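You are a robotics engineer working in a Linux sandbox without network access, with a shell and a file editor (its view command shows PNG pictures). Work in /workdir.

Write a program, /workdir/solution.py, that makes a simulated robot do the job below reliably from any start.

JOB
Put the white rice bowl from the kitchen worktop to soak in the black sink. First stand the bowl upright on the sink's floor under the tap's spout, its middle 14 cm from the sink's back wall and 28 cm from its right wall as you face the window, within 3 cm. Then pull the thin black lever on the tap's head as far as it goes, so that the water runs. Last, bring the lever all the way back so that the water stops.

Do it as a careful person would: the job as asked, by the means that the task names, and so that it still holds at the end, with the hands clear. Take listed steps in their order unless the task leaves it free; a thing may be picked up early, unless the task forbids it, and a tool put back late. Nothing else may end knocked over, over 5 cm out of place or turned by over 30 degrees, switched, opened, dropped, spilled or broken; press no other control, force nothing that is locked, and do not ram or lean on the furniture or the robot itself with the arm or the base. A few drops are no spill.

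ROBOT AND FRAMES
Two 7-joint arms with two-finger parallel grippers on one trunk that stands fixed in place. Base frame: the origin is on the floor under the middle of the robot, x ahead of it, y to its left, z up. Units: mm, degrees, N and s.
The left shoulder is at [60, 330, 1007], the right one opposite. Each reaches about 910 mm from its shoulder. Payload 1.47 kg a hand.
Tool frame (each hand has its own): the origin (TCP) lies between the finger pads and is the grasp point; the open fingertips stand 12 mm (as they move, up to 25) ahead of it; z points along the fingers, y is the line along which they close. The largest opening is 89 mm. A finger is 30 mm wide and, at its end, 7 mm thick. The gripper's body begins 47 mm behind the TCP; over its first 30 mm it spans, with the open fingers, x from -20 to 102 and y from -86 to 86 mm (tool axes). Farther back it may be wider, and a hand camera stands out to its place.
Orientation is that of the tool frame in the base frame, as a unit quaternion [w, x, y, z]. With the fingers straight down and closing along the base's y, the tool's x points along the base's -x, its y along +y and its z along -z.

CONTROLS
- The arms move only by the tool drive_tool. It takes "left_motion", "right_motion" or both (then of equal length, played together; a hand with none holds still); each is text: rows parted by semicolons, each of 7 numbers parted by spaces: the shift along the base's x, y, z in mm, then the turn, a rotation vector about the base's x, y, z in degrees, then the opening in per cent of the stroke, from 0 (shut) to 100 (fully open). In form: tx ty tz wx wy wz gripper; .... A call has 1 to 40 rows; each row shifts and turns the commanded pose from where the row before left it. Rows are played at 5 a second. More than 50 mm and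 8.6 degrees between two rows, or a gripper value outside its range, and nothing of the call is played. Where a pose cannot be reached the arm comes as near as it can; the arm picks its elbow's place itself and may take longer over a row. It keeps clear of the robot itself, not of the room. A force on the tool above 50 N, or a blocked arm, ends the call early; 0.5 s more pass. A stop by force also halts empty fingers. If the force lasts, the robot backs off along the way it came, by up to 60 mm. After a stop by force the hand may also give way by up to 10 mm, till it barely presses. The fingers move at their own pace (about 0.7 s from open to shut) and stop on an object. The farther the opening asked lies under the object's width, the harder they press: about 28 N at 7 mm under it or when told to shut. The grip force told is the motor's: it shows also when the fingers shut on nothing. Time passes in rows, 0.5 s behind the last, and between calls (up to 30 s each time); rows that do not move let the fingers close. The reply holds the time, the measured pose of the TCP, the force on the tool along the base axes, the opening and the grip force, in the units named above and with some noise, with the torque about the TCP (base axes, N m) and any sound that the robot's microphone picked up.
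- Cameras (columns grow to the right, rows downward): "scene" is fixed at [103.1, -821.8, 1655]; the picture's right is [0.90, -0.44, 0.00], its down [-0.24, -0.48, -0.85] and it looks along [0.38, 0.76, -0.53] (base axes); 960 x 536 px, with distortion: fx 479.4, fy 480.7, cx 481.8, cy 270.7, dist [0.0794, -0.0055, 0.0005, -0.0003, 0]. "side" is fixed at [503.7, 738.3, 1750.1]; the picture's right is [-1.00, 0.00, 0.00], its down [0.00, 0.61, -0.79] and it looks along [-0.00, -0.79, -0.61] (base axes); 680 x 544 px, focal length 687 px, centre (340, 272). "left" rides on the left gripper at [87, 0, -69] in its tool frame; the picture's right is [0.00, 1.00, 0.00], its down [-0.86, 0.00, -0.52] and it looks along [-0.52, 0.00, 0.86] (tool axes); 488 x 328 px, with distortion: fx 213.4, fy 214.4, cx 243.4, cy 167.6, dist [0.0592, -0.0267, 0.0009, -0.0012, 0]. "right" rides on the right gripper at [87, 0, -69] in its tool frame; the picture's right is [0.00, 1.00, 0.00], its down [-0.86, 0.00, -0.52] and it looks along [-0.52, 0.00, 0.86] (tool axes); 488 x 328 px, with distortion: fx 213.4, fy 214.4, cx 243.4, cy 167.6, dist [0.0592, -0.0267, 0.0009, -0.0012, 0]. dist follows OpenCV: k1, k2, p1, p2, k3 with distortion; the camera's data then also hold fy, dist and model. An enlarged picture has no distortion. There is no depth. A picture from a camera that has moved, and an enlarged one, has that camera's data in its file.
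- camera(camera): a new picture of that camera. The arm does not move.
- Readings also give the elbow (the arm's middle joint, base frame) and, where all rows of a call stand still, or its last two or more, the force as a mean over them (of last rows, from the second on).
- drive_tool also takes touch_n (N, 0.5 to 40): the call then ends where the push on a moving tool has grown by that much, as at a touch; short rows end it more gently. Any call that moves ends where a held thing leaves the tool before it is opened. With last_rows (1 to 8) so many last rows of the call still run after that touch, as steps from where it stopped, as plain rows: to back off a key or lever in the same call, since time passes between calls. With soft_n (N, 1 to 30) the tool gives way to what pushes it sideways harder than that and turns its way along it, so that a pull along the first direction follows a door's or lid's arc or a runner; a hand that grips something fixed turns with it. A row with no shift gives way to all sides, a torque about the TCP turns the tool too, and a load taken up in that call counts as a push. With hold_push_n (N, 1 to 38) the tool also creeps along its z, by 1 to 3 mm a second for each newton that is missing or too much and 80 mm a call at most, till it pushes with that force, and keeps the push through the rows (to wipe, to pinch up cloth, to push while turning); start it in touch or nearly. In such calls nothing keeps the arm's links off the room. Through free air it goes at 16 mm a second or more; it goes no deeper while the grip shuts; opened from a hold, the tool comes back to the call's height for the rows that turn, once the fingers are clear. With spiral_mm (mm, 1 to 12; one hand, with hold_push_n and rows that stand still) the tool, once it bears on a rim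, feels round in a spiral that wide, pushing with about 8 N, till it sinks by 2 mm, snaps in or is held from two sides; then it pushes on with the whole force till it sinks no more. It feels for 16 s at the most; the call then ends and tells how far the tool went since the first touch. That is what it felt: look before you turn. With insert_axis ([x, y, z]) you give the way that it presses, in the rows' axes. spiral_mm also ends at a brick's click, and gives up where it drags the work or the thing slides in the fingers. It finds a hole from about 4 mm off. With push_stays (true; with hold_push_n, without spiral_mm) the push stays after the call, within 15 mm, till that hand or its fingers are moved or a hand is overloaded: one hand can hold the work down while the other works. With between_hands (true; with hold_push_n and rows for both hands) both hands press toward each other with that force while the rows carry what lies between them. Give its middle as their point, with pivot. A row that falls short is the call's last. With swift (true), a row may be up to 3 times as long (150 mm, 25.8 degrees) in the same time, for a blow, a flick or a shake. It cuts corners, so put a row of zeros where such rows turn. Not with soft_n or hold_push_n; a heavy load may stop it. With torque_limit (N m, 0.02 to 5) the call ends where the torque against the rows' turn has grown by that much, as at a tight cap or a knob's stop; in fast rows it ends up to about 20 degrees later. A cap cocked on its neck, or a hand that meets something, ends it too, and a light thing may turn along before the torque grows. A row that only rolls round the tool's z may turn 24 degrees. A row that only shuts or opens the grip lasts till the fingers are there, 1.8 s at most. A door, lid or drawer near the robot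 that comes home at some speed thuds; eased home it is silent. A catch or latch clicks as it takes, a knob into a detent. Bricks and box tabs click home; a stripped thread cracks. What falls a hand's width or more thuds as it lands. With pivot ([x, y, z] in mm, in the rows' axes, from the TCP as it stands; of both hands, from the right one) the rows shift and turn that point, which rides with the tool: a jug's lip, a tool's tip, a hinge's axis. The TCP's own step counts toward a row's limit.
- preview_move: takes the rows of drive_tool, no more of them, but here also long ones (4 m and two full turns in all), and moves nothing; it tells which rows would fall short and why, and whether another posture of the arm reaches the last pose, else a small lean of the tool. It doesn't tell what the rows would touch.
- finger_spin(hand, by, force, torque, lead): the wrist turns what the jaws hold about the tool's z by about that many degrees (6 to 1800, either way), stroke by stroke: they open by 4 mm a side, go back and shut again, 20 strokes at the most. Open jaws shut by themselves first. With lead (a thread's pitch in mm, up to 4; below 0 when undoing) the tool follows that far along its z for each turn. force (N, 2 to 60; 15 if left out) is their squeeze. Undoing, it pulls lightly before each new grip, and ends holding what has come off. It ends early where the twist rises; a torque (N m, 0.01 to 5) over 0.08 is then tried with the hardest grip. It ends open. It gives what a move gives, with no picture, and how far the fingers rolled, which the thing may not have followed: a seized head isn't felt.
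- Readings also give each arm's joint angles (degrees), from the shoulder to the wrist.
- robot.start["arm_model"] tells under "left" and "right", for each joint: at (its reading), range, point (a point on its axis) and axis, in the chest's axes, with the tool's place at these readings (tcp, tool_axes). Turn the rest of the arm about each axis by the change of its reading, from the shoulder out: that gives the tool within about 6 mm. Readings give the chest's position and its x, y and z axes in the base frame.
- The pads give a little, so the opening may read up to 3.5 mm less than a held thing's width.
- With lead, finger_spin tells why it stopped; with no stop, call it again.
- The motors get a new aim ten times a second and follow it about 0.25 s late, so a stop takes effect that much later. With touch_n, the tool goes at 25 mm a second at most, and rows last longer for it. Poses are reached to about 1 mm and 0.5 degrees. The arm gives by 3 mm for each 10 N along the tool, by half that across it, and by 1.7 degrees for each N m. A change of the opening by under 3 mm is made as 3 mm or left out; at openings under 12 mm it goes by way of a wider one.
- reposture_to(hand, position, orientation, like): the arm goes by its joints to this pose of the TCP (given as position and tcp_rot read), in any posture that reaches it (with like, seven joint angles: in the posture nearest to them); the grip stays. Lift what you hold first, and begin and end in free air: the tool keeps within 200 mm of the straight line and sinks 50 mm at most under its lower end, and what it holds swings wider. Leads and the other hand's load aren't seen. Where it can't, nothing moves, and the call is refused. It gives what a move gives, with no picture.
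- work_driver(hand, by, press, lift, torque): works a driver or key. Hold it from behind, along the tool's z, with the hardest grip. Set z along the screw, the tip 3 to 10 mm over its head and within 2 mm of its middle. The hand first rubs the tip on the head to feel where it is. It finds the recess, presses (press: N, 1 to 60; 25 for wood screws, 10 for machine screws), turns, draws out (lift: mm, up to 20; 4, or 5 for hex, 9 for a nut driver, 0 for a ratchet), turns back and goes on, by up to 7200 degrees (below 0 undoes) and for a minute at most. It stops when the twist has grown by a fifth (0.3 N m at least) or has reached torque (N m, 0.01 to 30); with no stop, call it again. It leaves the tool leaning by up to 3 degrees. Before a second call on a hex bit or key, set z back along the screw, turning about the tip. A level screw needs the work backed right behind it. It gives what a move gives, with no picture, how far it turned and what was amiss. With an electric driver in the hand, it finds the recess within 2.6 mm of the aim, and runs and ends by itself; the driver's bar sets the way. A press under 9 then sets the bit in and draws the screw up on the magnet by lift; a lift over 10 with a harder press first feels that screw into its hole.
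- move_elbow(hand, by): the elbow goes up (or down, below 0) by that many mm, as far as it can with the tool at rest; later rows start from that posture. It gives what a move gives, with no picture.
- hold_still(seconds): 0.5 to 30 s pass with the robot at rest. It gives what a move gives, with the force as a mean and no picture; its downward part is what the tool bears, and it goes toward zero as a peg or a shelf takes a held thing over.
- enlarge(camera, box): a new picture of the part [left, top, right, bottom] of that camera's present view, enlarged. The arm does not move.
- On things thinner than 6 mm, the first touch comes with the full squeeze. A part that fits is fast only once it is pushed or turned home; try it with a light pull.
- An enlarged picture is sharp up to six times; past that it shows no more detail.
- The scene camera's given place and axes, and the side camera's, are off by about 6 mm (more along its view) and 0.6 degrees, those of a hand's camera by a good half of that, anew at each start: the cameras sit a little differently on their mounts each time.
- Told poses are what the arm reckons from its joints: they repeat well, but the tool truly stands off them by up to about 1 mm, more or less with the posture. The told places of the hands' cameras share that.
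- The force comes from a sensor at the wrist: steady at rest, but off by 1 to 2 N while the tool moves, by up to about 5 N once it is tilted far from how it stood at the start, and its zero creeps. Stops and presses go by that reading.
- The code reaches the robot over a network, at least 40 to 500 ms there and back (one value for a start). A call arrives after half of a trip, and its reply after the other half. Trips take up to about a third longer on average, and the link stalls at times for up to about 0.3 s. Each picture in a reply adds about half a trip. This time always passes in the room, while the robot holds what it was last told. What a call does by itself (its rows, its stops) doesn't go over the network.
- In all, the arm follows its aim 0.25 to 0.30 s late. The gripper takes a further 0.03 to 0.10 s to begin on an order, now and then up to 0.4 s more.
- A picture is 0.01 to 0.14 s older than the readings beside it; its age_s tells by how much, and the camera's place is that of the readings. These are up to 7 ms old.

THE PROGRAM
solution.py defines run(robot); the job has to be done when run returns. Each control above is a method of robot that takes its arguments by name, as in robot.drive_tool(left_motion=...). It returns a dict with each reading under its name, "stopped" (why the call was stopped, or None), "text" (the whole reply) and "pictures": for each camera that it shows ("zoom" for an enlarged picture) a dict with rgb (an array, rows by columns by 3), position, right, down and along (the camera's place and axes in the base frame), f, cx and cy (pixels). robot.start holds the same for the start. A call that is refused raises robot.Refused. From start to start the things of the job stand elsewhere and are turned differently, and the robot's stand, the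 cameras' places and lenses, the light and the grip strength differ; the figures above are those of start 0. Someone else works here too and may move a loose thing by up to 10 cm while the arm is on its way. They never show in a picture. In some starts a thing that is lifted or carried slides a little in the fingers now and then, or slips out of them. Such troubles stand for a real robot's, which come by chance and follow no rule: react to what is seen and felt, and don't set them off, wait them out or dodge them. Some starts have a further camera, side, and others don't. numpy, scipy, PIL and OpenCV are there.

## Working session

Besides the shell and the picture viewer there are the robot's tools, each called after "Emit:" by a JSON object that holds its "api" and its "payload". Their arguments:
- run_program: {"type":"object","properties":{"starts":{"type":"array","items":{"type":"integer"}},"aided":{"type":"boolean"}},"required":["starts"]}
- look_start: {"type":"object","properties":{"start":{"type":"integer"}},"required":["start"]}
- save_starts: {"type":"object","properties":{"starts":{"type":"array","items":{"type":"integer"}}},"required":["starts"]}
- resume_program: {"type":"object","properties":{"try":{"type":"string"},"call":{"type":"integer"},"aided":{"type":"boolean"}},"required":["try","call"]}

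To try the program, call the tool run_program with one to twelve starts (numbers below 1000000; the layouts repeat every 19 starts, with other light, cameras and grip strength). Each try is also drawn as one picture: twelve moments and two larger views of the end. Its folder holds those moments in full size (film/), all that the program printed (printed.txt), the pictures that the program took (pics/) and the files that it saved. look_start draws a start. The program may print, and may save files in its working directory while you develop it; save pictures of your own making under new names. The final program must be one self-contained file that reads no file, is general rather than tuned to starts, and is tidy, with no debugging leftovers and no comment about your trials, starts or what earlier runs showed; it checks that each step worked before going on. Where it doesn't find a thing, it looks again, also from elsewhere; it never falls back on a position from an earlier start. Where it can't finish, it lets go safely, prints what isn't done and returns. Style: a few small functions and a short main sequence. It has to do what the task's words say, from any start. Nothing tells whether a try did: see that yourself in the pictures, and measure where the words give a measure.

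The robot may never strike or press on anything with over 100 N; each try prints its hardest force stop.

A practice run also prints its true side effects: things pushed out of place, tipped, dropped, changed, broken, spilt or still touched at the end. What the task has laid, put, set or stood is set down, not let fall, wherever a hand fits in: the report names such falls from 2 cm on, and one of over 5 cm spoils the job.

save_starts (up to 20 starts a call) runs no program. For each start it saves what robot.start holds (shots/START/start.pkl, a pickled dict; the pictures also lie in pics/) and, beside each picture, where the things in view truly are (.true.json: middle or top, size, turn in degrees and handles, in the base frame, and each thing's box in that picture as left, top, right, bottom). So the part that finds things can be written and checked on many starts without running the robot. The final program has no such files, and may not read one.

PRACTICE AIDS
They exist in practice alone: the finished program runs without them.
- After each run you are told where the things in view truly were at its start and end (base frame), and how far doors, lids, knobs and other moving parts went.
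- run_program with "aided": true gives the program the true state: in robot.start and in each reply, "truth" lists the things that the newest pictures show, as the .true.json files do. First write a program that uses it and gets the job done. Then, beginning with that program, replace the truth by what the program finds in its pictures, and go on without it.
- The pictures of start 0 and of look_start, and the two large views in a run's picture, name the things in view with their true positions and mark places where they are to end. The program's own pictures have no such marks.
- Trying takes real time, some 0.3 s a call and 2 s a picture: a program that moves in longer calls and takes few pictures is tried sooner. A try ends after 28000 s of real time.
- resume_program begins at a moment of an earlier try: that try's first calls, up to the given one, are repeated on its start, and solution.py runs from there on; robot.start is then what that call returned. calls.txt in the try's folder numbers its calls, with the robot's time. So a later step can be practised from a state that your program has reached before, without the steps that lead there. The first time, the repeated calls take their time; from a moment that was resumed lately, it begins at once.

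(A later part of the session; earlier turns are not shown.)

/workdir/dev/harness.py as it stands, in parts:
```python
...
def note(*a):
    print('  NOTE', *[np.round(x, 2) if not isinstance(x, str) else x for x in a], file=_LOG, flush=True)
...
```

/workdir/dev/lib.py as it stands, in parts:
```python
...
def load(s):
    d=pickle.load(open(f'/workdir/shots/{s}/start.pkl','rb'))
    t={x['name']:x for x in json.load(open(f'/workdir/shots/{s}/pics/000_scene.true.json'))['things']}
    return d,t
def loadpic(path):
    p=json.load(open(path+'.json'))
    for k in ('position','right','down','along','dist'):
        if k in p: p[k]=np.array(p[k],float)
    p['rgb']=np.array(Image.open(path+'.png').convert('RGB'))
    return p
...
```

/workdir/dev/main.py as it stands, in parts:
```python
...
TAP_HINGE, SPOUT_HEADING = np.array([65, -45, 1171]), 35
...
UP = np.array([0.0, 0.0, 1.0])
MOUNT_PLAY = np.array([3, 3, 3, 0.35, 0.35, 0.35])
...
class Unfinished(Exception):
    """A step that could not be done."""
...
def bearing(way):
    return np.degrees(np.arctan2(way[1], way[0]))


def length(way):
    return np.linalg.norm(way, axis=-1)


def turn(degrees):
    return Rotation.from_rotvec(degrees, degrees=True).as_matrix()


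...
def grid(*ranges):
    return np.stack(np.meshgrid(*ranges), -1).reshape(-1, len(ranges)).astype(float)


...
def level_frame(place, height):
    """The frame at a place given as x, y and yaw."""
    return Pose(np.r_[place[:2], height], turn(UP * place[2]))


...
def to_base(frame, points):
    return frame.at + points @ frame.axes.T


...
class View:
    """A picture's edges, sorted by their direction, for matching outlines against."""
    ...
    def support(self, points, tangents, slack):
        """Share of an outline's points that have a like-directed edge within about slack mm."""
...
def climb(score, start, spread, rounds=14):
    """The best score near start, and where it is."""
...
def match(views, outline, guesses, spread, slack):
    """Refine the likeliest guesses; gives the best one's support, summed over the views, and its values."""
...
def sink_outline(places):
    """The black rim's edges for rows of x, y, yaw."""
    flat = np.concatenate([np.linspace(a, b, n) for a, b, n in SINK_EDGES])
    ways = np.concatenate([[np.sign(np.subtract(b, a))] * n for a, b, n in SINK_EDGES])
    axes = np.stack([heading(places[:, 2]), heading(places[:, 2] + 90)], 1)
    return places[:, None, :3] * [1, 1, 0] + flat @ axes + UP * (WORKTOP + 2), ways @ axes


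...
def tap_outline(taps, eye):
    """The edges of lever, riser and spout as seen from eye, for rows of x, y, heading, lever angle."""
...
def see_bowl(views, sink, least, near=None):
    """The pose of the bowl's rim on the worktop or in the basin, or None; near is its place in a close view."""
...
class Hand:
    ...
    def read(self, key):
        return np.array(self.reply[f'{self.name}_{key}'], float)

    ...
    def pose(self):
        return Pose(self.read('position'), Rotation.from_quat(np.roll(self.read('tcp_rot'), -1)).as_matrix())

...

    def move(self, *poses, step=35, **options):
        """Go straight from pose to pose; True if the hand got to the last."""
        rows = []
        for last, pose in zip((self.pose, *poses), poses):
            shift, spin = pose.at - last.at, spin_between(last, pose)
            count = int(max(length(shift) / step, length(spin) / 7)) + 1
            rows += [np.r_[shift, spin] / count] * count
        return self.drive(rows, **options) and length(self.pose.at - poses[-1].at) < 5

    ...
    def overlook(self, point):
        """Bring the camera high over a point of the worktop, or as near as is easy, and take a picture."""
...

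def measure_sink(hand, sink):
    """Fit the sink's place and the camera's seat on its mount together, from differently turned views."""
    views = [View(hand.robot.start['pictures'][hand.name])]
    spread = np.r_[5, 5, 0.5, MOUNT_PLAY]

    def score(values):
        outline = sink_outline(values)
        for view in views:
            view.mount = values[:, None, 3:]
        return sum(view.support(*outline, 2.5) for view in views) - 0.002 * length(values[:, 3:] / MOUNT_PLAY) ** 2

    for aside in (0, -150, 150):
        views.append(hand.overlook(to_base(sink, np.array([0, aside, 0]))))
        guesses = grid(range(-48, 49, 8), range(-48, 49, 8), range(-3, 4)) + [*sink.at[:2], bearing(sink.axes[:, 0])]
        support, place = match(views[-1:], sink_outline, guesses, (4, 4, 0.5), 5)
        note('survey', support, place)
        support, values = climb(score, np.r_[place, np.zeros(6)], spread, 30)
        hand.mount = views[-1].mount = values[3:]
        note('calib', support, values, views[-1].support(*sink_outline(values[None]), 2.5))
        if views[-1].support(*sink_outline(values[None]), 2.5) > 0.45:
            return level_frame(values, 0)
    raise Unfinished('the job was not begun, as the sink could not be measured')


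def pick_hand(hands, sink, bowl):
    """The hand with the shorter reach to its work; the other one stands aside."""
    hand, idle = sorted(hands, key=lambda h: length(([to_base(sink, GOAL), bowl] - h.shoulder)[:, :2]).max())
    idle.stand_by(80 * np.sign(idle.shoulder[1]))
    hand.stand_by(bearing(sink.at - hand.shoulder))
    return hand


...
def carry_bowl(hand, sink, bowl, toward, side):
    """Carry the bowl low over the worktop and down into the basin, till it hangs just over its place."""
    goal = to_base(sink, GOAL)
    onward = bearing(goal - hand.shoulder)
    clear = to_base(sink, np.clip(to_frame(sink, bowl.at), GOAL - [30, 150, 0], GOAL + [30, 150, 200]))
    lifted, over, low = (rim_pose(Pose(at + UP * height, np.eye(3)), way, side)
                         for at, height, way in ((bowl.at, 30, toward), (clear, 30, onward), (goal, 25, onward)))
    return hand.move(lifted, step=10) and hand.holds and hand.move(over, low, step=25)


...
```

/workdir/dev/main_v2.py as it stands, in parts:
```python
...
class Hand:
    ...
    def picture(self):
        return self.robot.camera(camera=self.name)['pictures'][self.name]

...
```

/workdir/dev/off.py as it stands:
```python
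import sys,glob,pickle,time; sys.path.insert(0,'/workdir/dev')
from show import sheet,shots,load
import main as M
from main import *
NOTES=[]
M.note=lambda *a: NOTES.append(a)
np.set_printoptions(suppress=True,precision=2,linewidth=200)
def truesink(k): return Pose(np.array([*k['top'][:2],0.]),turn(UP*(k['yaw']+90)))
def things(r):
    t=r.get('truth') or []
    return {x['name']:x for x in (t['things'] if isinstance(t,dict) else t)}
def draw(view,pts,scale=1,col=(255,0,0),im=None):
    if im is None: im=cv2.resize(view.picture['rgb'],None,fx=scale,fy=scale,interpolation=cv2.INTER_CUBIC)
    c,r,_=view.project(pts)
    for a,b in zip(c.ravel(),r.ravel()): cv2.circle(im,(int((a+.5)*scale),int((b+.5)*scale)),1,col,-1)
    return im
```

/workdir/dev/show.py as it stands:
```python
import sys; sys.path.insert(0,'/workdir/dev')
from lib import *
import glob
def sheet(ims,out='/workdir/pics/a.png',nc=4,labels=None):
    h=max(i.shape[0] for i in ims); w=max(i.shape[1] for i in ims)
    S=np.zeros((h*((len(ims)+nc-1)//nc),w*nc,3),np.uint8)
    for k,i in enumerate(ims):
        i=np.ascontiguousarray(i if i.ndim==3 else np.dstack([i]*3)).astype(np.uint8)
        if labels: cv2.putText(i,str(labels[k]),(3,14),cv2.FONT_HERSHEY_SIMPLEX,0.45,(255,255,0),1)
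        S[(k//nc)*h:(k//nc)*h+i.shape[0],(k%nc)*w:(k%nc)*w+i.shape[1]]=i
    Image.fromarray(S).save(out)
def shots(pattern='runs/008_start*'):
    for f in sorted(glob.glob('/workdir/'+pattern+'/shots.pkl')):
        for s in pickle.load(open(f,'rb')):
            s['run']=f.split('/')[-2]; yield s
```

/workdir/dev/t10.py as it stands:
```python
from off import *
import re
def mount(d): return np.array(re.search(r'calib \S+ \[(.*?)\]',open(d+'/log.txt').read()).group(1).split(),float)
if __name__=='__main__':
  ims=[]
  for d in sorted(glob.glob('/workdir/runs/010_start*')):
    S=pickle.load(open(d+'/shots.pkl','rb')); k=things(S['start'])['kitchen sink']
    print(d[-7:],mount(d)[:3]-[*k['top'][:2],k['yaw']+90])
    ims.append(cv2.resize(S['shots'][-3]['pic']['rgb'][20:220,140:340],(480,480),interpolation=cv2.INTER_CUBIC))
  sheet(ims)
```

```bash
cd /workdir; head -62 runs/020_start119/log.txt | cut -c1-400
```

```text
  NOTE sink 1.15 [644.44 226.03   0.71]
  NOTE bowl 1.68 [ 453.55 -253.51  987.      0.      0.      0.  ]
1 repos right 1 {} t 15.4 p [ 116.9 -655.  1287.2] F [0.2 0.6 0. ] w 88.9 q [-80 -12   0  74   0 118   0] el [  58 -318 1304] (([456.0, -255.0, 959.0], 0), -0.0)  
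2 repos left 1 {} t 19.3 p [ 385.3  272.8 1287. ] F [-0.2  0.2  0. ] w 88.9 q [ 14 -12  -3  74  -1 118   1] el [  50  335 1304] (([456.0, -255.0, 959.0], 0), -0.0)  
3 drive left 9 {} t 23.2 p [ 427.5  264.1 1346.7] F [-0.1  0.  -0.2] w 0.0 q [ 10 -39   0 107   0  67   0] el [ -82  355 1268] (([456.0, -255.0, 959.0], 0), -0.0)  
4 camera left t None (([456.0, -255.0, 959.0], 0), -0.0)
  NOTE survey 0.51 [646.51 200.31  -0.03]
  NOTE calib 1.07 [643.9  200.14  -0.09   5.29   2.22   8.53  -0.1    0.17   0.12] [0.68]
  NOTE grip -46.01 -1
5 drive left 20 {} t 31.0 p [ 380.7 -179.9 1082.4] F [-0.3  0.2 -0.1] w 44.5 q [ 45   4  15 102 -10  47 -71] el [ 102  268 1295] (([456.0, -255.0, 959.0], 0), -0.0)  
6 camera left t None (([456.0, -255.0, 959.0], 0), -0.0)
  NOTE bowl 0.98 [ 450.7  -248.44  979.71   -0.12   -0.06    0.  ]
7 drive left 2 {} t 33.9 p [ 397.9 -192.4 1021.3] F [-0.4  0.1  0.3] w 44.7 q [ 44  10  15 106 -13  39 -69] el [ 123  249 1286] (([456.0, -255.0, 959.0], 0), -0.0)  
8 camera left t None (([456.0, -255.0, 959.0], 0), -0.0)
  NOTE bowl 0.87 [ 451.63 -249.43  979.28   -0.16   -0.71    0.  ]
9 drive left 13 {'touch_n': 4} t 39.1 p [ 417.1 -212.9  966.6] F [-0.5  0.2  0.1] w 44.7 q [ 46  18  13 104 -19  32 -65] el [ 149  221 1269] (([456.0, -255.0, 959.0], 0), -0.0)  
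10 camera left t None (([456.0, -255.0, 959.0], 0), -0.0)
  NOTE bowl 0.74 [ 449.01 -247.81  980.02   -0.22   -1.62    0.  ]
11 drive left 5 {} t 43.1 p [ 418. -214.  972.] F [ 1.3 -1.5  5.4] w 8.3 q [ 46  18  13 104 -19  31 -65] el [ 148  222 1270] (([449.0, -247.0, 959.0], 0), -0.0)  
12 drive left 3 {} t 44.8 p [ 413.5 -211.3  991.6] F [-0.1  0.2 -1.5] w 8.3 q [ 45  17  15 101 -15  38 -68] el [ 146  226 1272] (([444.0, -244.0, 976.0], 3), -0.0)  
13 drive left 40 {'touch_n': 3} t 47.9 p [ 413.9 -211.5  975.6] F [-0.3  0.3 -0.3] w 8.3 q [ 45  18  15 103 -16  35 -67] el [ 149  223 1270] (([444.0, -244.0, 960.0], 3), -0.0) stopped in row 11 (left hand): the force on the tool changed by as much as was asked; the commanded pose now lies on the row's line, as far along as the tool got 
14 drive left 5 {} t 50.4 p [ 413.9 -211.5  975.6] F [-0.2  0.3 -0.3] w 35.6 q [ 45  18  15 103 -16  35 -67] el [ 149  223 1270] (([443.0, -243.0, 959.0], 0), -0.0)  
15 drive left 4 {} t 52.2 p [ 398.2 -194.9 1019.6] F [ 0.1  0.1 -0.3] w 35.6 q [ 44  11  16 104 -13  40 -69] el [ 128  246 1284] (([443.0, -243.0, 959.0], 0), -0.0)  
16 drive left 3 {} t 53.8 p [ 377.  -173.1 1083.2] F [ 0.2  0.3 -0.3] w 35.6 q [ 43   4  17 103  -9  48 -72] el [  99  272 1296] (([443.0, -243.0, 959.0], 0), -0.0)  
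17 camera left t None (([443.0, -243.0, 959.0], 0), -0.0)
  NOTE bowl 0.99 [ 437.83 -236.75  980.6     0.09    0.22    0.  ]
  NOTE grip -36.32 -1
18 drive left 4 {} t 57.3 p [ 353.7 -175.1 1075.6] F [-0.2  0.2  0.2] w 44.7 q [ 45   2  19 105 -17  49 -54] el [  92  274 1298] (([443.0, -243.0, 959.0], 0), -0.0)  
19 camera left t None (([443.0, -243.0, 959.0], 0), -0.0)
  NOTE bowl 0.99 [ 437.14 -237.64  979.89   -0.19   -0.09    0.  ]
20 drive left 2 {} t 60.3 p [ 374.9 -192.3 1021.1] F [-0.3  0.1  0.2] w 44.7 q [ 45   9  18 106 -22  42 -51] el [ 116  251 1288] (([443.0, -243.0, 959.0], 0), -0.0)  
21 camera left t None (([443.0, -243.0, 959.0], 0), -0.0)
  NOTE bowl 0.84 [ 438.81 -238.53  978.33    0.26   -1.11    0.  ]
22 drive left 13 {'touch_n': 4} t 65.3 p [ 400.6 -209.4  965. ] F [-0.5  0.2 -0.1] w 44.7 q [ 46  17  16 105 -28  36 -46] el [ 144  222 1271] (([443.0, -243.0, 959.0], 0), -0.0)  
23 camera left t None (([443.0, -243.0, 959.0], 0), -0.0)
  NOTE bowl 0.81 [ 436.28 -237.78  979.32   -0.     -1.39    0.  ]
24 drive left 5 {} t 69.3 p [ 401.  -209.9  970. ] F [ 1.1 -0.9  5.6] w 8.1 q [ 46  17  16 105 -28  36 -46] el [ 143  224 1272] (([437.0, -235.0, 959.0], 0), -0.0)  
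25 drive left 3 {} t 71.0 p [ 394.7 -207.   991.6] F [ 0.3  0.2 -1.3] w 8.1 q [ 45  16  18 103 -24  41 -51] el [ 138  230 1276] (([430.0, -233.0, 979.0], 2), -0.0)  
26 drive left 40 {'touch_n': 3} t 74.4 p [ 395.5 -207.6  972.6] F [-0.4  0.2  0.6] w 8.1 q [ 45  17  17 104 -26  38 -49] el [ 142  226 1273] (([431.0, -233.0, 960.0], 2), -0.0) stopped in row 12 (left hand): the force on the tool changed by as much as was asked; the commanded pose now lies on the row's line, as far along as the tool got 
27 drive left 5 {} t 76.6 p [ 395.5 -207.6  972.6] F [-0.3  0.  -0.1] w 35.6 q [ 45  17  17 104 -26  38 -49] el [ 142  226 1273] (([430.0, -233.0, 959.0], 0), -0.0)  
28 drive left 4 {} t 78.4 p [ 377.1 -193.7 1017.8] F [-0.4  0.4 -0.1] w 35.6 q [ 44  10  19 105 -22  43 -51] el [ 120  248 1287] (([430.0, -233.0, 959.0], 0), -0.0)  
29 drive left 2 {} t 79.9 p [ 351.5 -176.2 1080.1] F [ 0.   0.1 -0.1] w 35.6 q [ 44   3  20 104 -17  51 -54] el [  93  273 1297] (([430.0, -233.0, 959.0], 0), -0.0)  
30 camera left t None (([430.0, -233.0, 959.0], 0), -0.0)
  NOTE bowl 0.99 [ 423.24 -227.15  980.11    0.13   -0.14    0.  ]
  NOTE grip -26.91 -1
31 drive left 4 {} t 83.5 p [ 330.7 -179.5 1074. ] F [-0.2  0.3 -0.2] w 44.5 q [ 47   3  22 103 -23  55 -38] el [  91  269 1297] (([430.0, -233.0, 959.0], 0), -0.0)  
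32 camera left t None (([430.0, -233.0, 959.0], 0), -0.0)
  NOTE bowl 0.98 [ 421.83 -228.32  980.41   -0.18    0.41    0.  ]
33 drive left 2 {} t 86.3 p [ 354.3 -193.9 1022.5] F [-0.4 -0.4 -0.1] w 44.5 q [ 46   9  21 105 -27  48 -36] el [ 113  248 1288] (([430.0, -233.0, 959.0], 0), -0.0)  
34 camera left t None (([430.0, -233.0, 959.0], 0), -0.0)
  NOTE bowl 0.83 [ 423.17 -228.49  979.31    0.19   -0.53    0.  ]
35 drive left 13 {'touch_n': 4} t 91.4 p [ 378.5 -205.1  965.3] F [-0.2  0.2 -0.2] w 44.5 q [ 46  17  19 105 -33  42 -33] el [ 139  224 1274] (([430.0, -233.0, 959.0], 0), -0.0)  
36 camera left t None (([430.0, -233.0, 959.0], 0), -0.0)
  NOTE bowl 0.83 [ 421.9  -228.3   979.49    0.17   -1.39    0.  ]
37 drive left 5 {} t 95.4 p [ 379.7 -206.6  972.2] F [ 0.9 -0.3  6.6] w 5.7 q [ 46  16  19 105 -33  42 -32] el [ 137  225 1275] (([420.0, -226.0, 959.0], 0), -0.0)  
38 drive left 3 {} t 97.0 p [ 376.2 -204.5  990.5] F [ 0.2  0.2 -1.4] w 5.7 q [ 46  15  20 102 -30  46 -36] el [ 134  229 1277] (([416.0, -224.0, 975.0], 2), -0.0)  
39 drive left 40 {'touch_n': 3} t 100.1 p [ 376.3 -205.1  974.2] F [-0.5  0.6  0.1] w 5.7 q [ 46  16  20 104 -31  44 -34] el [ 137  226 1275] (([416.0, -225.0, 959.0], 2), -0.0) stopped in row 11 (left hand): the force on the tool changed by as much as was asked; the commanded pose now lies on the row's line, as far along as the tool got 
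40 drive left 5 {} t 102.5 p [ 376.3 -205.   974.1] F [-0.3  0.2 -0.2] w 35.9 q [ 46  16  20 104 -31  43 -34] el [ 137  226 1275] (([416.0, -224.0, 959.0], 0), -0.0)  
41 drive left 4 {} t 104.5 p [ 355.6 -194.3 1018.9] F [ 0.1  0.  -0.8] w 35.9 q [ 46  10  21 104 -27  48 -36] el [ 116  246 1287] (([416.0, -224.0, 959.0], 0), -0.0)  
42 drive left 2 {} t 106.0 p [ 328.  -180.5 1081.9] F [ 0.3  0.3 -0.6] w 35.9 q [ 46   4  23 102 -22  57 -39] el [  92  268 1296] (([416.0, -224.0, 959.0], 0), -0.0)  
43 camera left t None (([416.0, -224.0, 959.0], 0), -0.0)
  NOTE bowl 0.99 [ 407.95 -220.2   980.29    0.06    0.13    0.  ]
```

```bash
cd /workdir/dev; python3 - <<'E'
from off import *
from t10 import mount
d='/workdir/runs/020_start119'
S=pickle.load(open(d+'/shots.pkl','rb')); k=things(S['start'])['kitchen sink']; m=mount(d)
true=np.array([*k['top'][:2],k['yaw']+90]); print(true,m)
ims=[]
for pic in (S['start']['pictures']['left'],S['shots'][0]['pic']):
    v=View(pic,m[3:]); im=draw(v,sink_outline(m[None,:3])[0],2); print(v.support(*sink_outline(m[None,:3]),2.5))
    v=View(pic); im=draw(v,sink_outline(true[None])[0],2,(0,255,0),im); print(v.support(*sink_outline(true[None]),2.5))
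    ims.append(im)
sheet(ims,nc=2)
E
```

```text
[645. 215.   0.] [643.9  200.14  -0.09   5.29   2.22   8.53  -0.1    0.17   0.12]
[0.41]
[0.23]
[0.67]
[0.34]
```

View /workdir/pics/a.png

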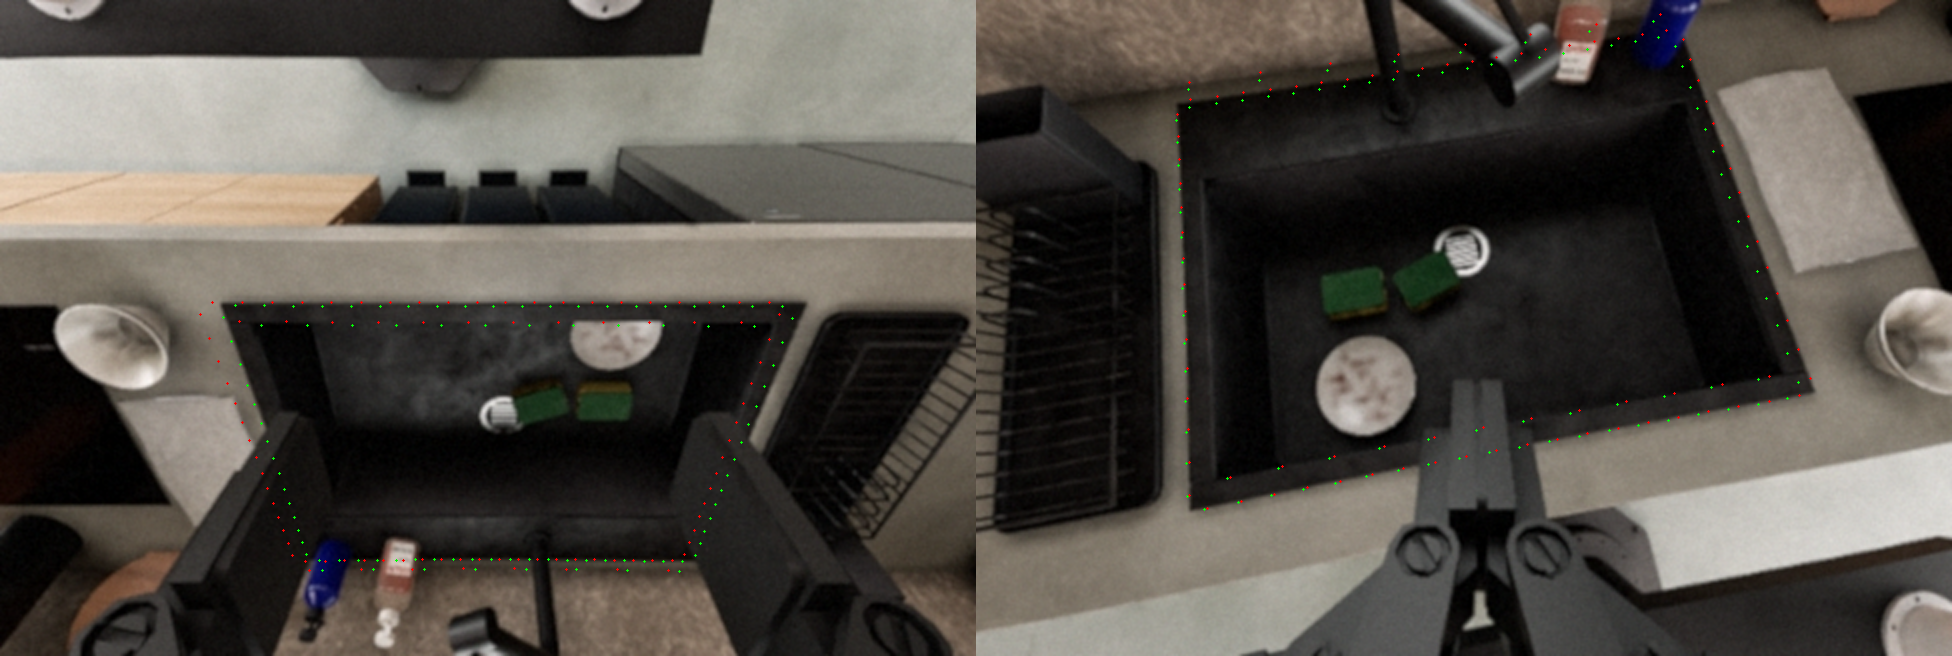

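```bash
cd /workdir; ls runs | sed 's/_start.*//' | uniq -c | tr '\n' ' '; echo; cat dev/lib.py; cat runs/019_start119/pics/006_left.json; echo; ls runs/019_start112/pics | grep png | tr '\n' ' '; ls runs/019_start112 runs/011_start100; ls shots | tr '\n' ' '
```

```text
      1 002       2 003       2 004       2 005       2 006       2 007      12 008       3 009      12 010      12 011       8 012       1 013       1 014       1 015       1 016      10 017       6 018      12 019       1 020 
import pickle, json, numpy as np, cv2
from scipy.spatial.transform import Rotation as Rot
from PIL import Image
def load(s):
    d=pickle.load(open(f'/workdir/shots/{s}/start.pkl','rb'))
    t={x['name']:x for x in json.load(open(f'/workdir/shots/{s}/pics/000_scene.true.json'))['things']}
    return d,t
def loadpic(path):
    p=json.load(open(path+'.json'))
    for k in ('position','right','down','along','dist'):
        if k in p: p[k]=np.array(p[k],float)
    p['rgb']=np.array(Image.open(path+'.png').convert('RGB'))
    return p
def project(p,X):
    X=np.asarray(X,float)-p['position']
    z=X@p['along']; x=X@p['right']/z; y=X@p['down']/z
    if 'dist' in p:
        k1,k2,p1,p2,k3=p['dist']; r=x*x+y*y; g=1+r*(k1+r*(k2+r*k3))
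        x,y=x*g+2*p1*x*y+p2*(r+2*x*x), y*g+p1*(r+2*y*y)+2*p2*x*y
    return np.stack([p['f']*x+p['cx'],p.get('fy',p['f'])*y+p['cy']],-1)
def ray(p,u,v):
    K=np.array([[p['f'],0,p['cx']],[0,p.get('fy',p['f']),p['cy']],[0,0,1.]])
    x,y=cv2.undistortPoints(np.array([[[u,v]]],float),K,p.get('dist',np.zeros(5))).ravel()
    d=x*p['right']+y*p['down']+p['along']; return d/np.linalg.norm(d)
def onplane(p,u,v,z):
    d=ray(p,u,v); return p['position']+d*(z-p['position'][2])/d[2]
def tri(obs):
    A=np.zeros((3,3));b=np.zeros(3)
    for p,u,v in obs:
        d=ray(p,u,v);M=np.eye(3)-np.outer(d,d);A+=M;b+=M@p['position']
    return np.linalg.solve(A,b)
def kframe(t):
    s=t['kitchen sink']; a=np.radians(s['yaw']+90)
    R=Rot.from_rotvec([0,0,a]).as_matrix(); o=np.array([s['top'][0],s['top'][1],0.])
    return R,o
def rectify(p,R,o,z,xr,yr,res):
    xs=np.arange(xr[1],xr[0],-res); ys=np.arange(yr[1],yr[0],-res)
    X,Y=np.meshgrid(xs,ys,indexing='ij')
    P=np.stack([X,Y,np.full_like(X,z,dtype=float)],-1)@R.T+o
    uv=project(p,P).astype(np.float32)
    return cv2.remap(p['rgb'],uv[...,0],uv[...,1],cv2.INTER_LINEAR)
{"position": [440.3, 262.5, 1457.2], "right": [-0.1763, -0.9843, 0.0027], "down": [-0.956, 0.1706, -0.2387], "along": [0.2345, -0.0446, -0.9711], "f": 213.4, "cx": 243.4, "cy": 167.6, "fy": 214.4, "dist": [0.0592, -0.0267, 0.0009, -0.0012, 0], "model": "radial", "age_s": 0.017}
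000_left.png 000_right.png 000_scene.png 000_side.png 006_right.png 009_right.png 011_right.png 016_right.png 018_right.png 021_right.png 023_right.png 034_right.png 037_right.png 068_right.png 071_right.png runs/011_start100:
calls.txt
film
film.png
log.txt
pics
printed.txt
shots.pkl
solution.py

runs/019_start112:
calls.txt
film
film.png
pics
printed.txt
solution.py
0 1 10 11 12 13 14 15 16 17 18 2 3 4 5 6 7 8 9 
```

```bash
cd /workdir/dev; cat > cal.py <<'E'
from off import *
from lib import loadpic
import os
def cases():
    out={}
    for d in sorted(glob.glob('/workdir/runs/0*_start*')):
        run,s=d.split('/')[-1].split('_start'); s=int(s)
        if int(run)<8 or run in('013','014','015','016'): continue
        names=sorted(f[:-4] for f in glob.glob(d+'/pics/*.png') if not f.split('/')[-1].startswith('000'))
        names=[n for n in names if n.endswith(('left','right'))]
        if not names: continue
        P=[loadpic(n) for n in names]
        near=[i for i,p in enumerate(P) if p['position'][2]<1250]
        if not near or near[0]==0: continue
        hand=names[near[0]].split('_')[-1]
        T=load(s%19)[1]; k=T['kitchen sink']
        c=dict(s=s,run=run,hand=hand,start=loadpic(f'{d}/pics/000_{hand}'),survey=P[near[0]-1],true=np.array([*k['top'][:2],k['yaw']+90.]),bowls=[],taps=[])
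        hinge=to_base(truesink(k),TAP_HINGE)
        c['taps']=[p for p in P[near[0]:] if 1250<p['position'][2]<1400 and length(p['position']-hinge)<330 and abs(p['along'][2])<0.85][-1:]
        if os.path.exists(d+'/shots.pkl'):
            S=pickle.load(open(d+'/shots.pkl','rb')); S=S['shots'] if isinstance(S,dict) else S
            for x in S:
                b=(x.get('truth') or {}).get('rice bowl')
                if b and b['tilt']==0 and x.get('pose') and x['pose'][0] is not None and 90<length(np.array(x['pose'][0])-b['centre'])<115:
                    c['bowls']=[(x['pic'],np.array(b['centre'])+UP*28.5)]
        if s not in out or c['bowls'] or not out[s]['bowls']: out[s]=c
    return list(out.values())
if __name__=='__main__':
    C=cases(); pickle.dump(C,open('/tmp/cal.pkl','wb'))
    print(len(C)); print([(c['s'],c['run'],len(c['bowls']),len(c['taps'])) for c in C])
E
python3 cal.py
cat > cal2.py <<'E'
from off import *
def variant(c,stages,prior,play):
    views=[View(c['start']),View(c['survey'])]
    guesses=grid(range(-48,49,8),range(-48,49,8),range(-3,4))+c['true']+[5,-7,0.4]
    sup,place=match(views[-1:],sink_outline,guesses,(4,4,.5),5)
    res=[]
    for st,pr,pl in zip(stages,prior,play):
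        values=np.r_[place,np.zeros(6)]
        for slack,k,rounds in st:
            def score(v):
                o=sink_outline(v)
                for view in views: view.mount=v[:,None,3:]
                return sum(view.support(*o,slack) for view in views)-pr*length(v[:,3:]/pl)**2
            s,values=climb(score,values,k*np.r_[5,5,.5,MOUNT_PLAY],rounds)
        res.append((s,values))
    out=[]
    sink=level_frame(c['true'],0)
    bv=[View(p) for p,_ in c['bowls']]; tv=[View(p) for p in c['taps']]
    for s,values in res:
        be=te=np.full(3,np.nan)
        for v,(p,t) in zip(bv,c['bowls']):
            v.mount=values[3:]; b=see_bowl([v],sink,0,near=t); be=b.at-t
        for v in tv:
            v.mount=values[3:]; h=to_base(sink,TAP_HINGE); sp=c['true'][2]+35
            g=grid(range(-40,41,5),range(-40,41,5),(-5,0,5),(0,5))+[*h[:2],sp,0]
            su,tap=match([v],lambda t:tap_outline(t,v.picture['position']),g,(2,2,1,2),1.5)
            if su>.55: te=np.r_[tap[:2]-h[:2],tap[3]]
        out.append((c['s'],s,values[:3]-c['true'],values[3:],be,te))
    return out
P=MOUNT_PLAY
V={'old':([(2.5,1,30)],.002,P),
   'c2f':([(10,2,20),(2.5,1,30)],.002,P),
   'c2f3':([(12,2,15),(5,1,15),(2.5,.5,20)],.002,P),
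   'c2f.pr':([(10,2,20),(2.5,1,30)],.005,P),
   'c2f.pr2':([(10,2,20),(2.5,1,30)],.01,P),}
def work(c): return variant(c,*zip(*V.values()))
if __name__=='__main__':
    from multiprocessing import Pool
    C=pickle.load(open('/tmp/cal.pkl','rb'))
    R=Pool(2).map(work,C); pickle.dump(R,open('/tmp/cal2.pkl','wb'))
    for i,n in enumerate(V):
        r=[x[i] for x in R]; q=lambda a:np.nanpercentile(a,[50,90,100])
        print(n,'score',np.percentile([x[1] for x in r],[0,50]),'sink',q([length(x[2][:2]) for x in r]),'bowl',q([length(x[4]) for x in r]),'bowl z mean',np.nanmean([x[4][2] for x in r]).round(1),'tap',q([length(x[5][:2]) for x in r]),'mount mean',np.mean([x[3] for x in r],0),'sd',np.std([x[3] for x in r],0))
E
time OMP_NUM_THREADS=1 python3 cal2.py
```

```text
51
[(0, '017', 1, 1), (1, '018', 1, 1), (10, '017', 1, 1), (11, '008', 1, 0), (12, '008', 1, 0), (2, '012', 1, 1), (3, '018', 1, 1), (5, '012', 1, 1), (6, '018', 1, 1), (7, '012', 1, 1), (8, '017', 1, 1), (9, '017', 1, 1), (4, '018', 1, 1), (20, '010', 1, 1), (21, '010', 1, 1), (22, '010', 1, 1), (24, '010', 1, 1), (25, '010', 1, 1), (26, '010', 1, 1), (27, '010', 1, 1), (29, '010', 1, 1), (32, '010', 1, 1), (34, '010', 1, 1), (35, '010', 1, 1), (37, '010', 1, 1), (100, '011', 0, 1), (101, '011', 0, 1), (102, '011', 0, 1), (103, '011', 0, 1), (104, '011', 0, 1), (105, '011', 0, 1), (106, '011', 0, 1), (107, '011', 0, 1), (108, '011', 0, 1), (109, '011', 0, 1), (110, '011', 0, 1), (111, '011', 0, 1), (15, '018', 1, 1), (16, '018', 1, 1), (112, '019', 0, 1), (113, '019', 0, 1), (114, '019', 0, 1), (115, '019', 0, 1), (116, '019', 0, 1), (117, '019', 0, 1), (118, '019', 0, 1), (119, '020', 1, 0), (120, '019', 0, 1), (121, '019', 0, 1), (122, '019', 0, 1), (123, '019', 0, 1)]
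old score [1.08 1.42] sink [ 1.25  3.12 15.2 ] bowl [ 3.31  4.8  12.61] bowl z mean -3.0 tap [2.84 5.26 6.59] mount mean [ 0.29  1.22  2.05  0.    0.05 -0.01] sd [1.92 2.04 4.29 0.19 0.19 0.19]
c2f score [1.19 1.42] sink [1.27 3.02 3.67] bowl [3.49 4.29 6.19] bowl z mean -2.7 tap [2.65 5.08 6.71] mount mean [ 0.15  1.35  2.05  0.01  0.04 -0.01] sd [1.78 2.06 4.3  0.19 0.19 0.17]
c2f3 score [1.19 1.42] sink [1.29 3.14 3.83] bowl [3.49 4.17 6.08] bowl z mean -2.8 tap [2.78 5.17 5.88] mount mean [0.19 1.32 2.1  0.01 0.04 0.  ] sd [1.82 2.08 4.3  0.2  0.19 0.18]
c2f.pr score [1.18 1.4 ] sink [1.27 2.99 3.8 ] bowl [3.38 4.41 6.56] bowl z mean -2.8 tap [2.68 4.94 6.67] mount mean [ 0.17  1.26  2.05  0.    0.04 -0.01] sd [1.59 1.98 4.24 0.19 0.19 0.16]
c2f.pr2 score [1.14 1.37] sink [1.27 2.95 3.92] bowl [3.61 4.34 5.81] bowl z mean -2.8 tap [2.85 5.18 6.79] mount mean [ 0.4   1.13  2.01 -0.01  0.02 -0.02] sd [1.28 1.85 4.17 0.17 0.17 0.11]
real	4m25.751s
user	7m54.075s
sys	0m2.773s
```

```bash
cd /workdir/dev; python3 - <<'E'
import pickle,numpy as np
np.set_printoptions(suppress=True,precision=2,linewidth=200)
R=pickle.load(open('/tmp/cal2.pkl','rb'))
for r in R:
    if r[0][0]==119: print(*r[1]); print(*r[2])
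E
cat > cal3.py <<'E'
from off import *
def perturb(p,m):
    A=np.c_[p['right'],p['down'],p['along']]; q=dict(p)
    q['position']=p['position']+A@m[:3]; B=A@turn(m[3:])
    q['right'],q['down'],q['along']=B.T; return q
V={'old':[(2.5,1,30)],'c2f':[(10,2,20),(2.5,1,30)],'c2f3':[(12,2,15),(5,1,15),(2.5,.5,20)],'same':[(12,1,20),(5,1,20),(2.5,1,20)],'same2':[(10,1,25),(2.5,1,25)]}
def work(c):
    rng=np.random.default_rng(c['s']); out=[]
    views=[View(c['start']),View(c['survey'])]
    for k in range(3):
        m=rng.normal(size=6)*[4,4,5,.5,.5,.5]
        for v,p in zip(views,(c['start'],c['survey'])): v.picture=perturb(p,m); v.mount=np.zeros(6)
        guesses=grid(range(-48,49,8),range(-48,49,8),range(-3,4))+c['true']+[5,-7,0.4]
        sup,place=match(views[-1:],sink_outline,guesses,(4,4,.5),5); row=[]
        for st in V.values():
            values=np.r_[place,np.zeros(6)]
            for slack,kk,rounds in st:
                def score(v):
                    o=sink_outline(v)
                    for view in views: view.mount=v[:,None,3:]
                    return sum(view.support(*o,slack) for view in views)-.002*length(v[:,3:]/MOUNT_PLAY)**2
                s,values=climb(score,values,kk*np.r_[5,5,.5,MOUNT_PLAY],rounds)
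            for view in views: view.mount=values[3:]
            row.append((length(values[:2]-c['true'][:2]),*[v.support(*sink_outline(values[None]),2.5)[0] for v in views]))
        out.append(row)
    return out
if __name__=='__main__':
    from multiprocessing import Pool
    C=pickle.load(open('/tmp/cal.pkl','rb'))
    R=np.array(sum(Pool(2).map(work,C),[])); np.save('/tmp/cal3.npy',R)
    for i,n in enumerate(V): print(n,np.percentile(R[:,i,0],[50,90,97,100]),(R[:,i,0]>7).sum(),len(R),'start sup',np.percentile(R[:,i,1],[0,5,50]),'survey sup',np.percentile(R[:,i,2],[0,5,50]))
E
time OMP_NUM_THREADS=1 python3 cal3.py
```

```text
119 1.2253307759342433 [ 0.12 -0.67 -0.09] [-3.26  3.03  7.75 -0.12 -0.24  0.17] [ 1.25  0.7  -3.2 ] [nan nan nan]
119 1.2206491503812837 [ 0.22 -0.58 -0.08] [-3.16  3.13  7.84 -0.12 -0.24  0.14] [ 1.33  0.99 -3.28] [nan nan nan]
old [ 2.1  16.35 18.02 29.73] 52 153 start sup [0.15 0.28 0.59] survey sup [0.42 0.5  0.73]
c2f [ 1.35  3.16  3.84 15.4 ] 1 153 start sup [0.52 0.55 0.68] survey sup [0.61 0.67 0.74]
c2f3 [ 1.36  3.26  4.73 15.71] 4 153 start sup [0.49 0.54 0.68] survey sup [0.42 0.66 0.73]
same [ 1.42 13.33 16.14 18.22] 17 153 start sup [0.3  0.52 0.68] survey sup [0.42 0.66 0.73]
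same2 [ 1.45 13.46 16.24 20.02] 19 153 start sup [0.29 0.51 0.67] survey sup [0.42 0.66 0.73]
real	6m24.265s
user	10m57.988s
sys	0m1.934s
```

```bash
cd /workdir/dev; sed -i "s/^V=.*/V={'a':[(10,3,20),(2.5,1,30)],'b':[(7,3,20),(2.5,1,30)],'c':[(10,2.5,20),(2.5,1.5,30)],'d':[(8,3,25),(2.5,2,30)]}/" cal3.py; time OMP_NUM_THREADS=1 python3 cal3.py
```

```text
a [1.35 3.13 3.8  4.28] 0 153 start sup [0.52 0.55 0.69] survey sup [0.62 0.67 0.73]
b [ 1.39  3.35  4.21 16.67] 3 153 start sup [0.52 0.54 0.68] survey sup [0.42 0.66 0.74]
c [ 1.34  3.2   3.82 15.72] 1 153 start sup [0.52 0.55 0.68] survey sup [0.62 0.67 0.73]
d [ 1.39  3.21  3.91 15.51] 2 153 start sup [0.5  0.53 0.68] survey sup [0.48 0.66 0.74]
real	5m12.405s
user	9m4.474s
sys	0m1.648s
```

```bash
cd /workdir/dev; python3 - <<'E'
s=open('main.py').read()
def rep(a,b):
    global s
    assert s.count(a)==1,(a,s.count(a))
    s=s.replace(a,b)
old=s[s.index('def measure_sink'):s.index('def pick_hand')]
new='''def fit_mount(views, place):
    """The sink's x, y and yaw together with the camera's shift and turn on its mount, from coarse to fine."""
    def score(values):
        outline = sink_outline(values)
        for view in views:
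            view.mount = values[:, None, 3:]
        return sum(view.support(*outline, slack) for view in views) - 0.002 * length(values[:, 3:] / MOUNT_PLAY) ** 2

    fit = np.r_[place, np.zeros(6)]
    for slack, width, rounds in ((10, 3, 20), (2.5, 1, 30)):
        fit = climb(score, fit, width * np.r_[5, 5, 0.5, MOUNT_PLAY], rounds)[1]
    return fit


def measure_sink(hand, sink):
    """The sink's exact frame, from differently turned views of the hand's camera, which they also calibrate."""
    views = [View(hand.robot.start['pictures'][hand.name])]
    guesses = grid(range(-48, 49, 8), range(-48, 49, 8), range(-3, 4)) + [*sink.at[:2], bearing(sink.axes[:, 0])]
    for aside in (0, -150, 150):
        view = hand.overlook(to_base(sink, np.array([0, aside, 0])))
        views.append(view)
        fit = fit_mount(views, match([view], sink_outline, guesses, (4, 4, 0.5), 5)[1])
        hand.mount = view.mount = fit[3:]
        note('calib', 0, fit, view.support(*sink_outline(fit[None]), 2.5))
        if view.support(*sink_outline(fit[None]), 2.5) > 0.45:
            return level_frame(fit, 0)
    raise Unfinished('the job was not begun, as the sink could not be measured')


'''
rep(old,new)
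rep("def move(self, *poses, step=35, **options):","def move(self, *poses, step=35, slack=5, **options):")
rep("length(self.pose.at - poses[-1].at) < 5","length(self.pose.at - poses[-1].at) < slack")
rep("hand.move(lifted, step=10) and","hand.move(lifted, step=10, slack=15) and")
open('main.py','w').write(s)
E
cp main.py main_v5.py; cat main.py harness.py > ../solution.py
```

```text
(no output)
```

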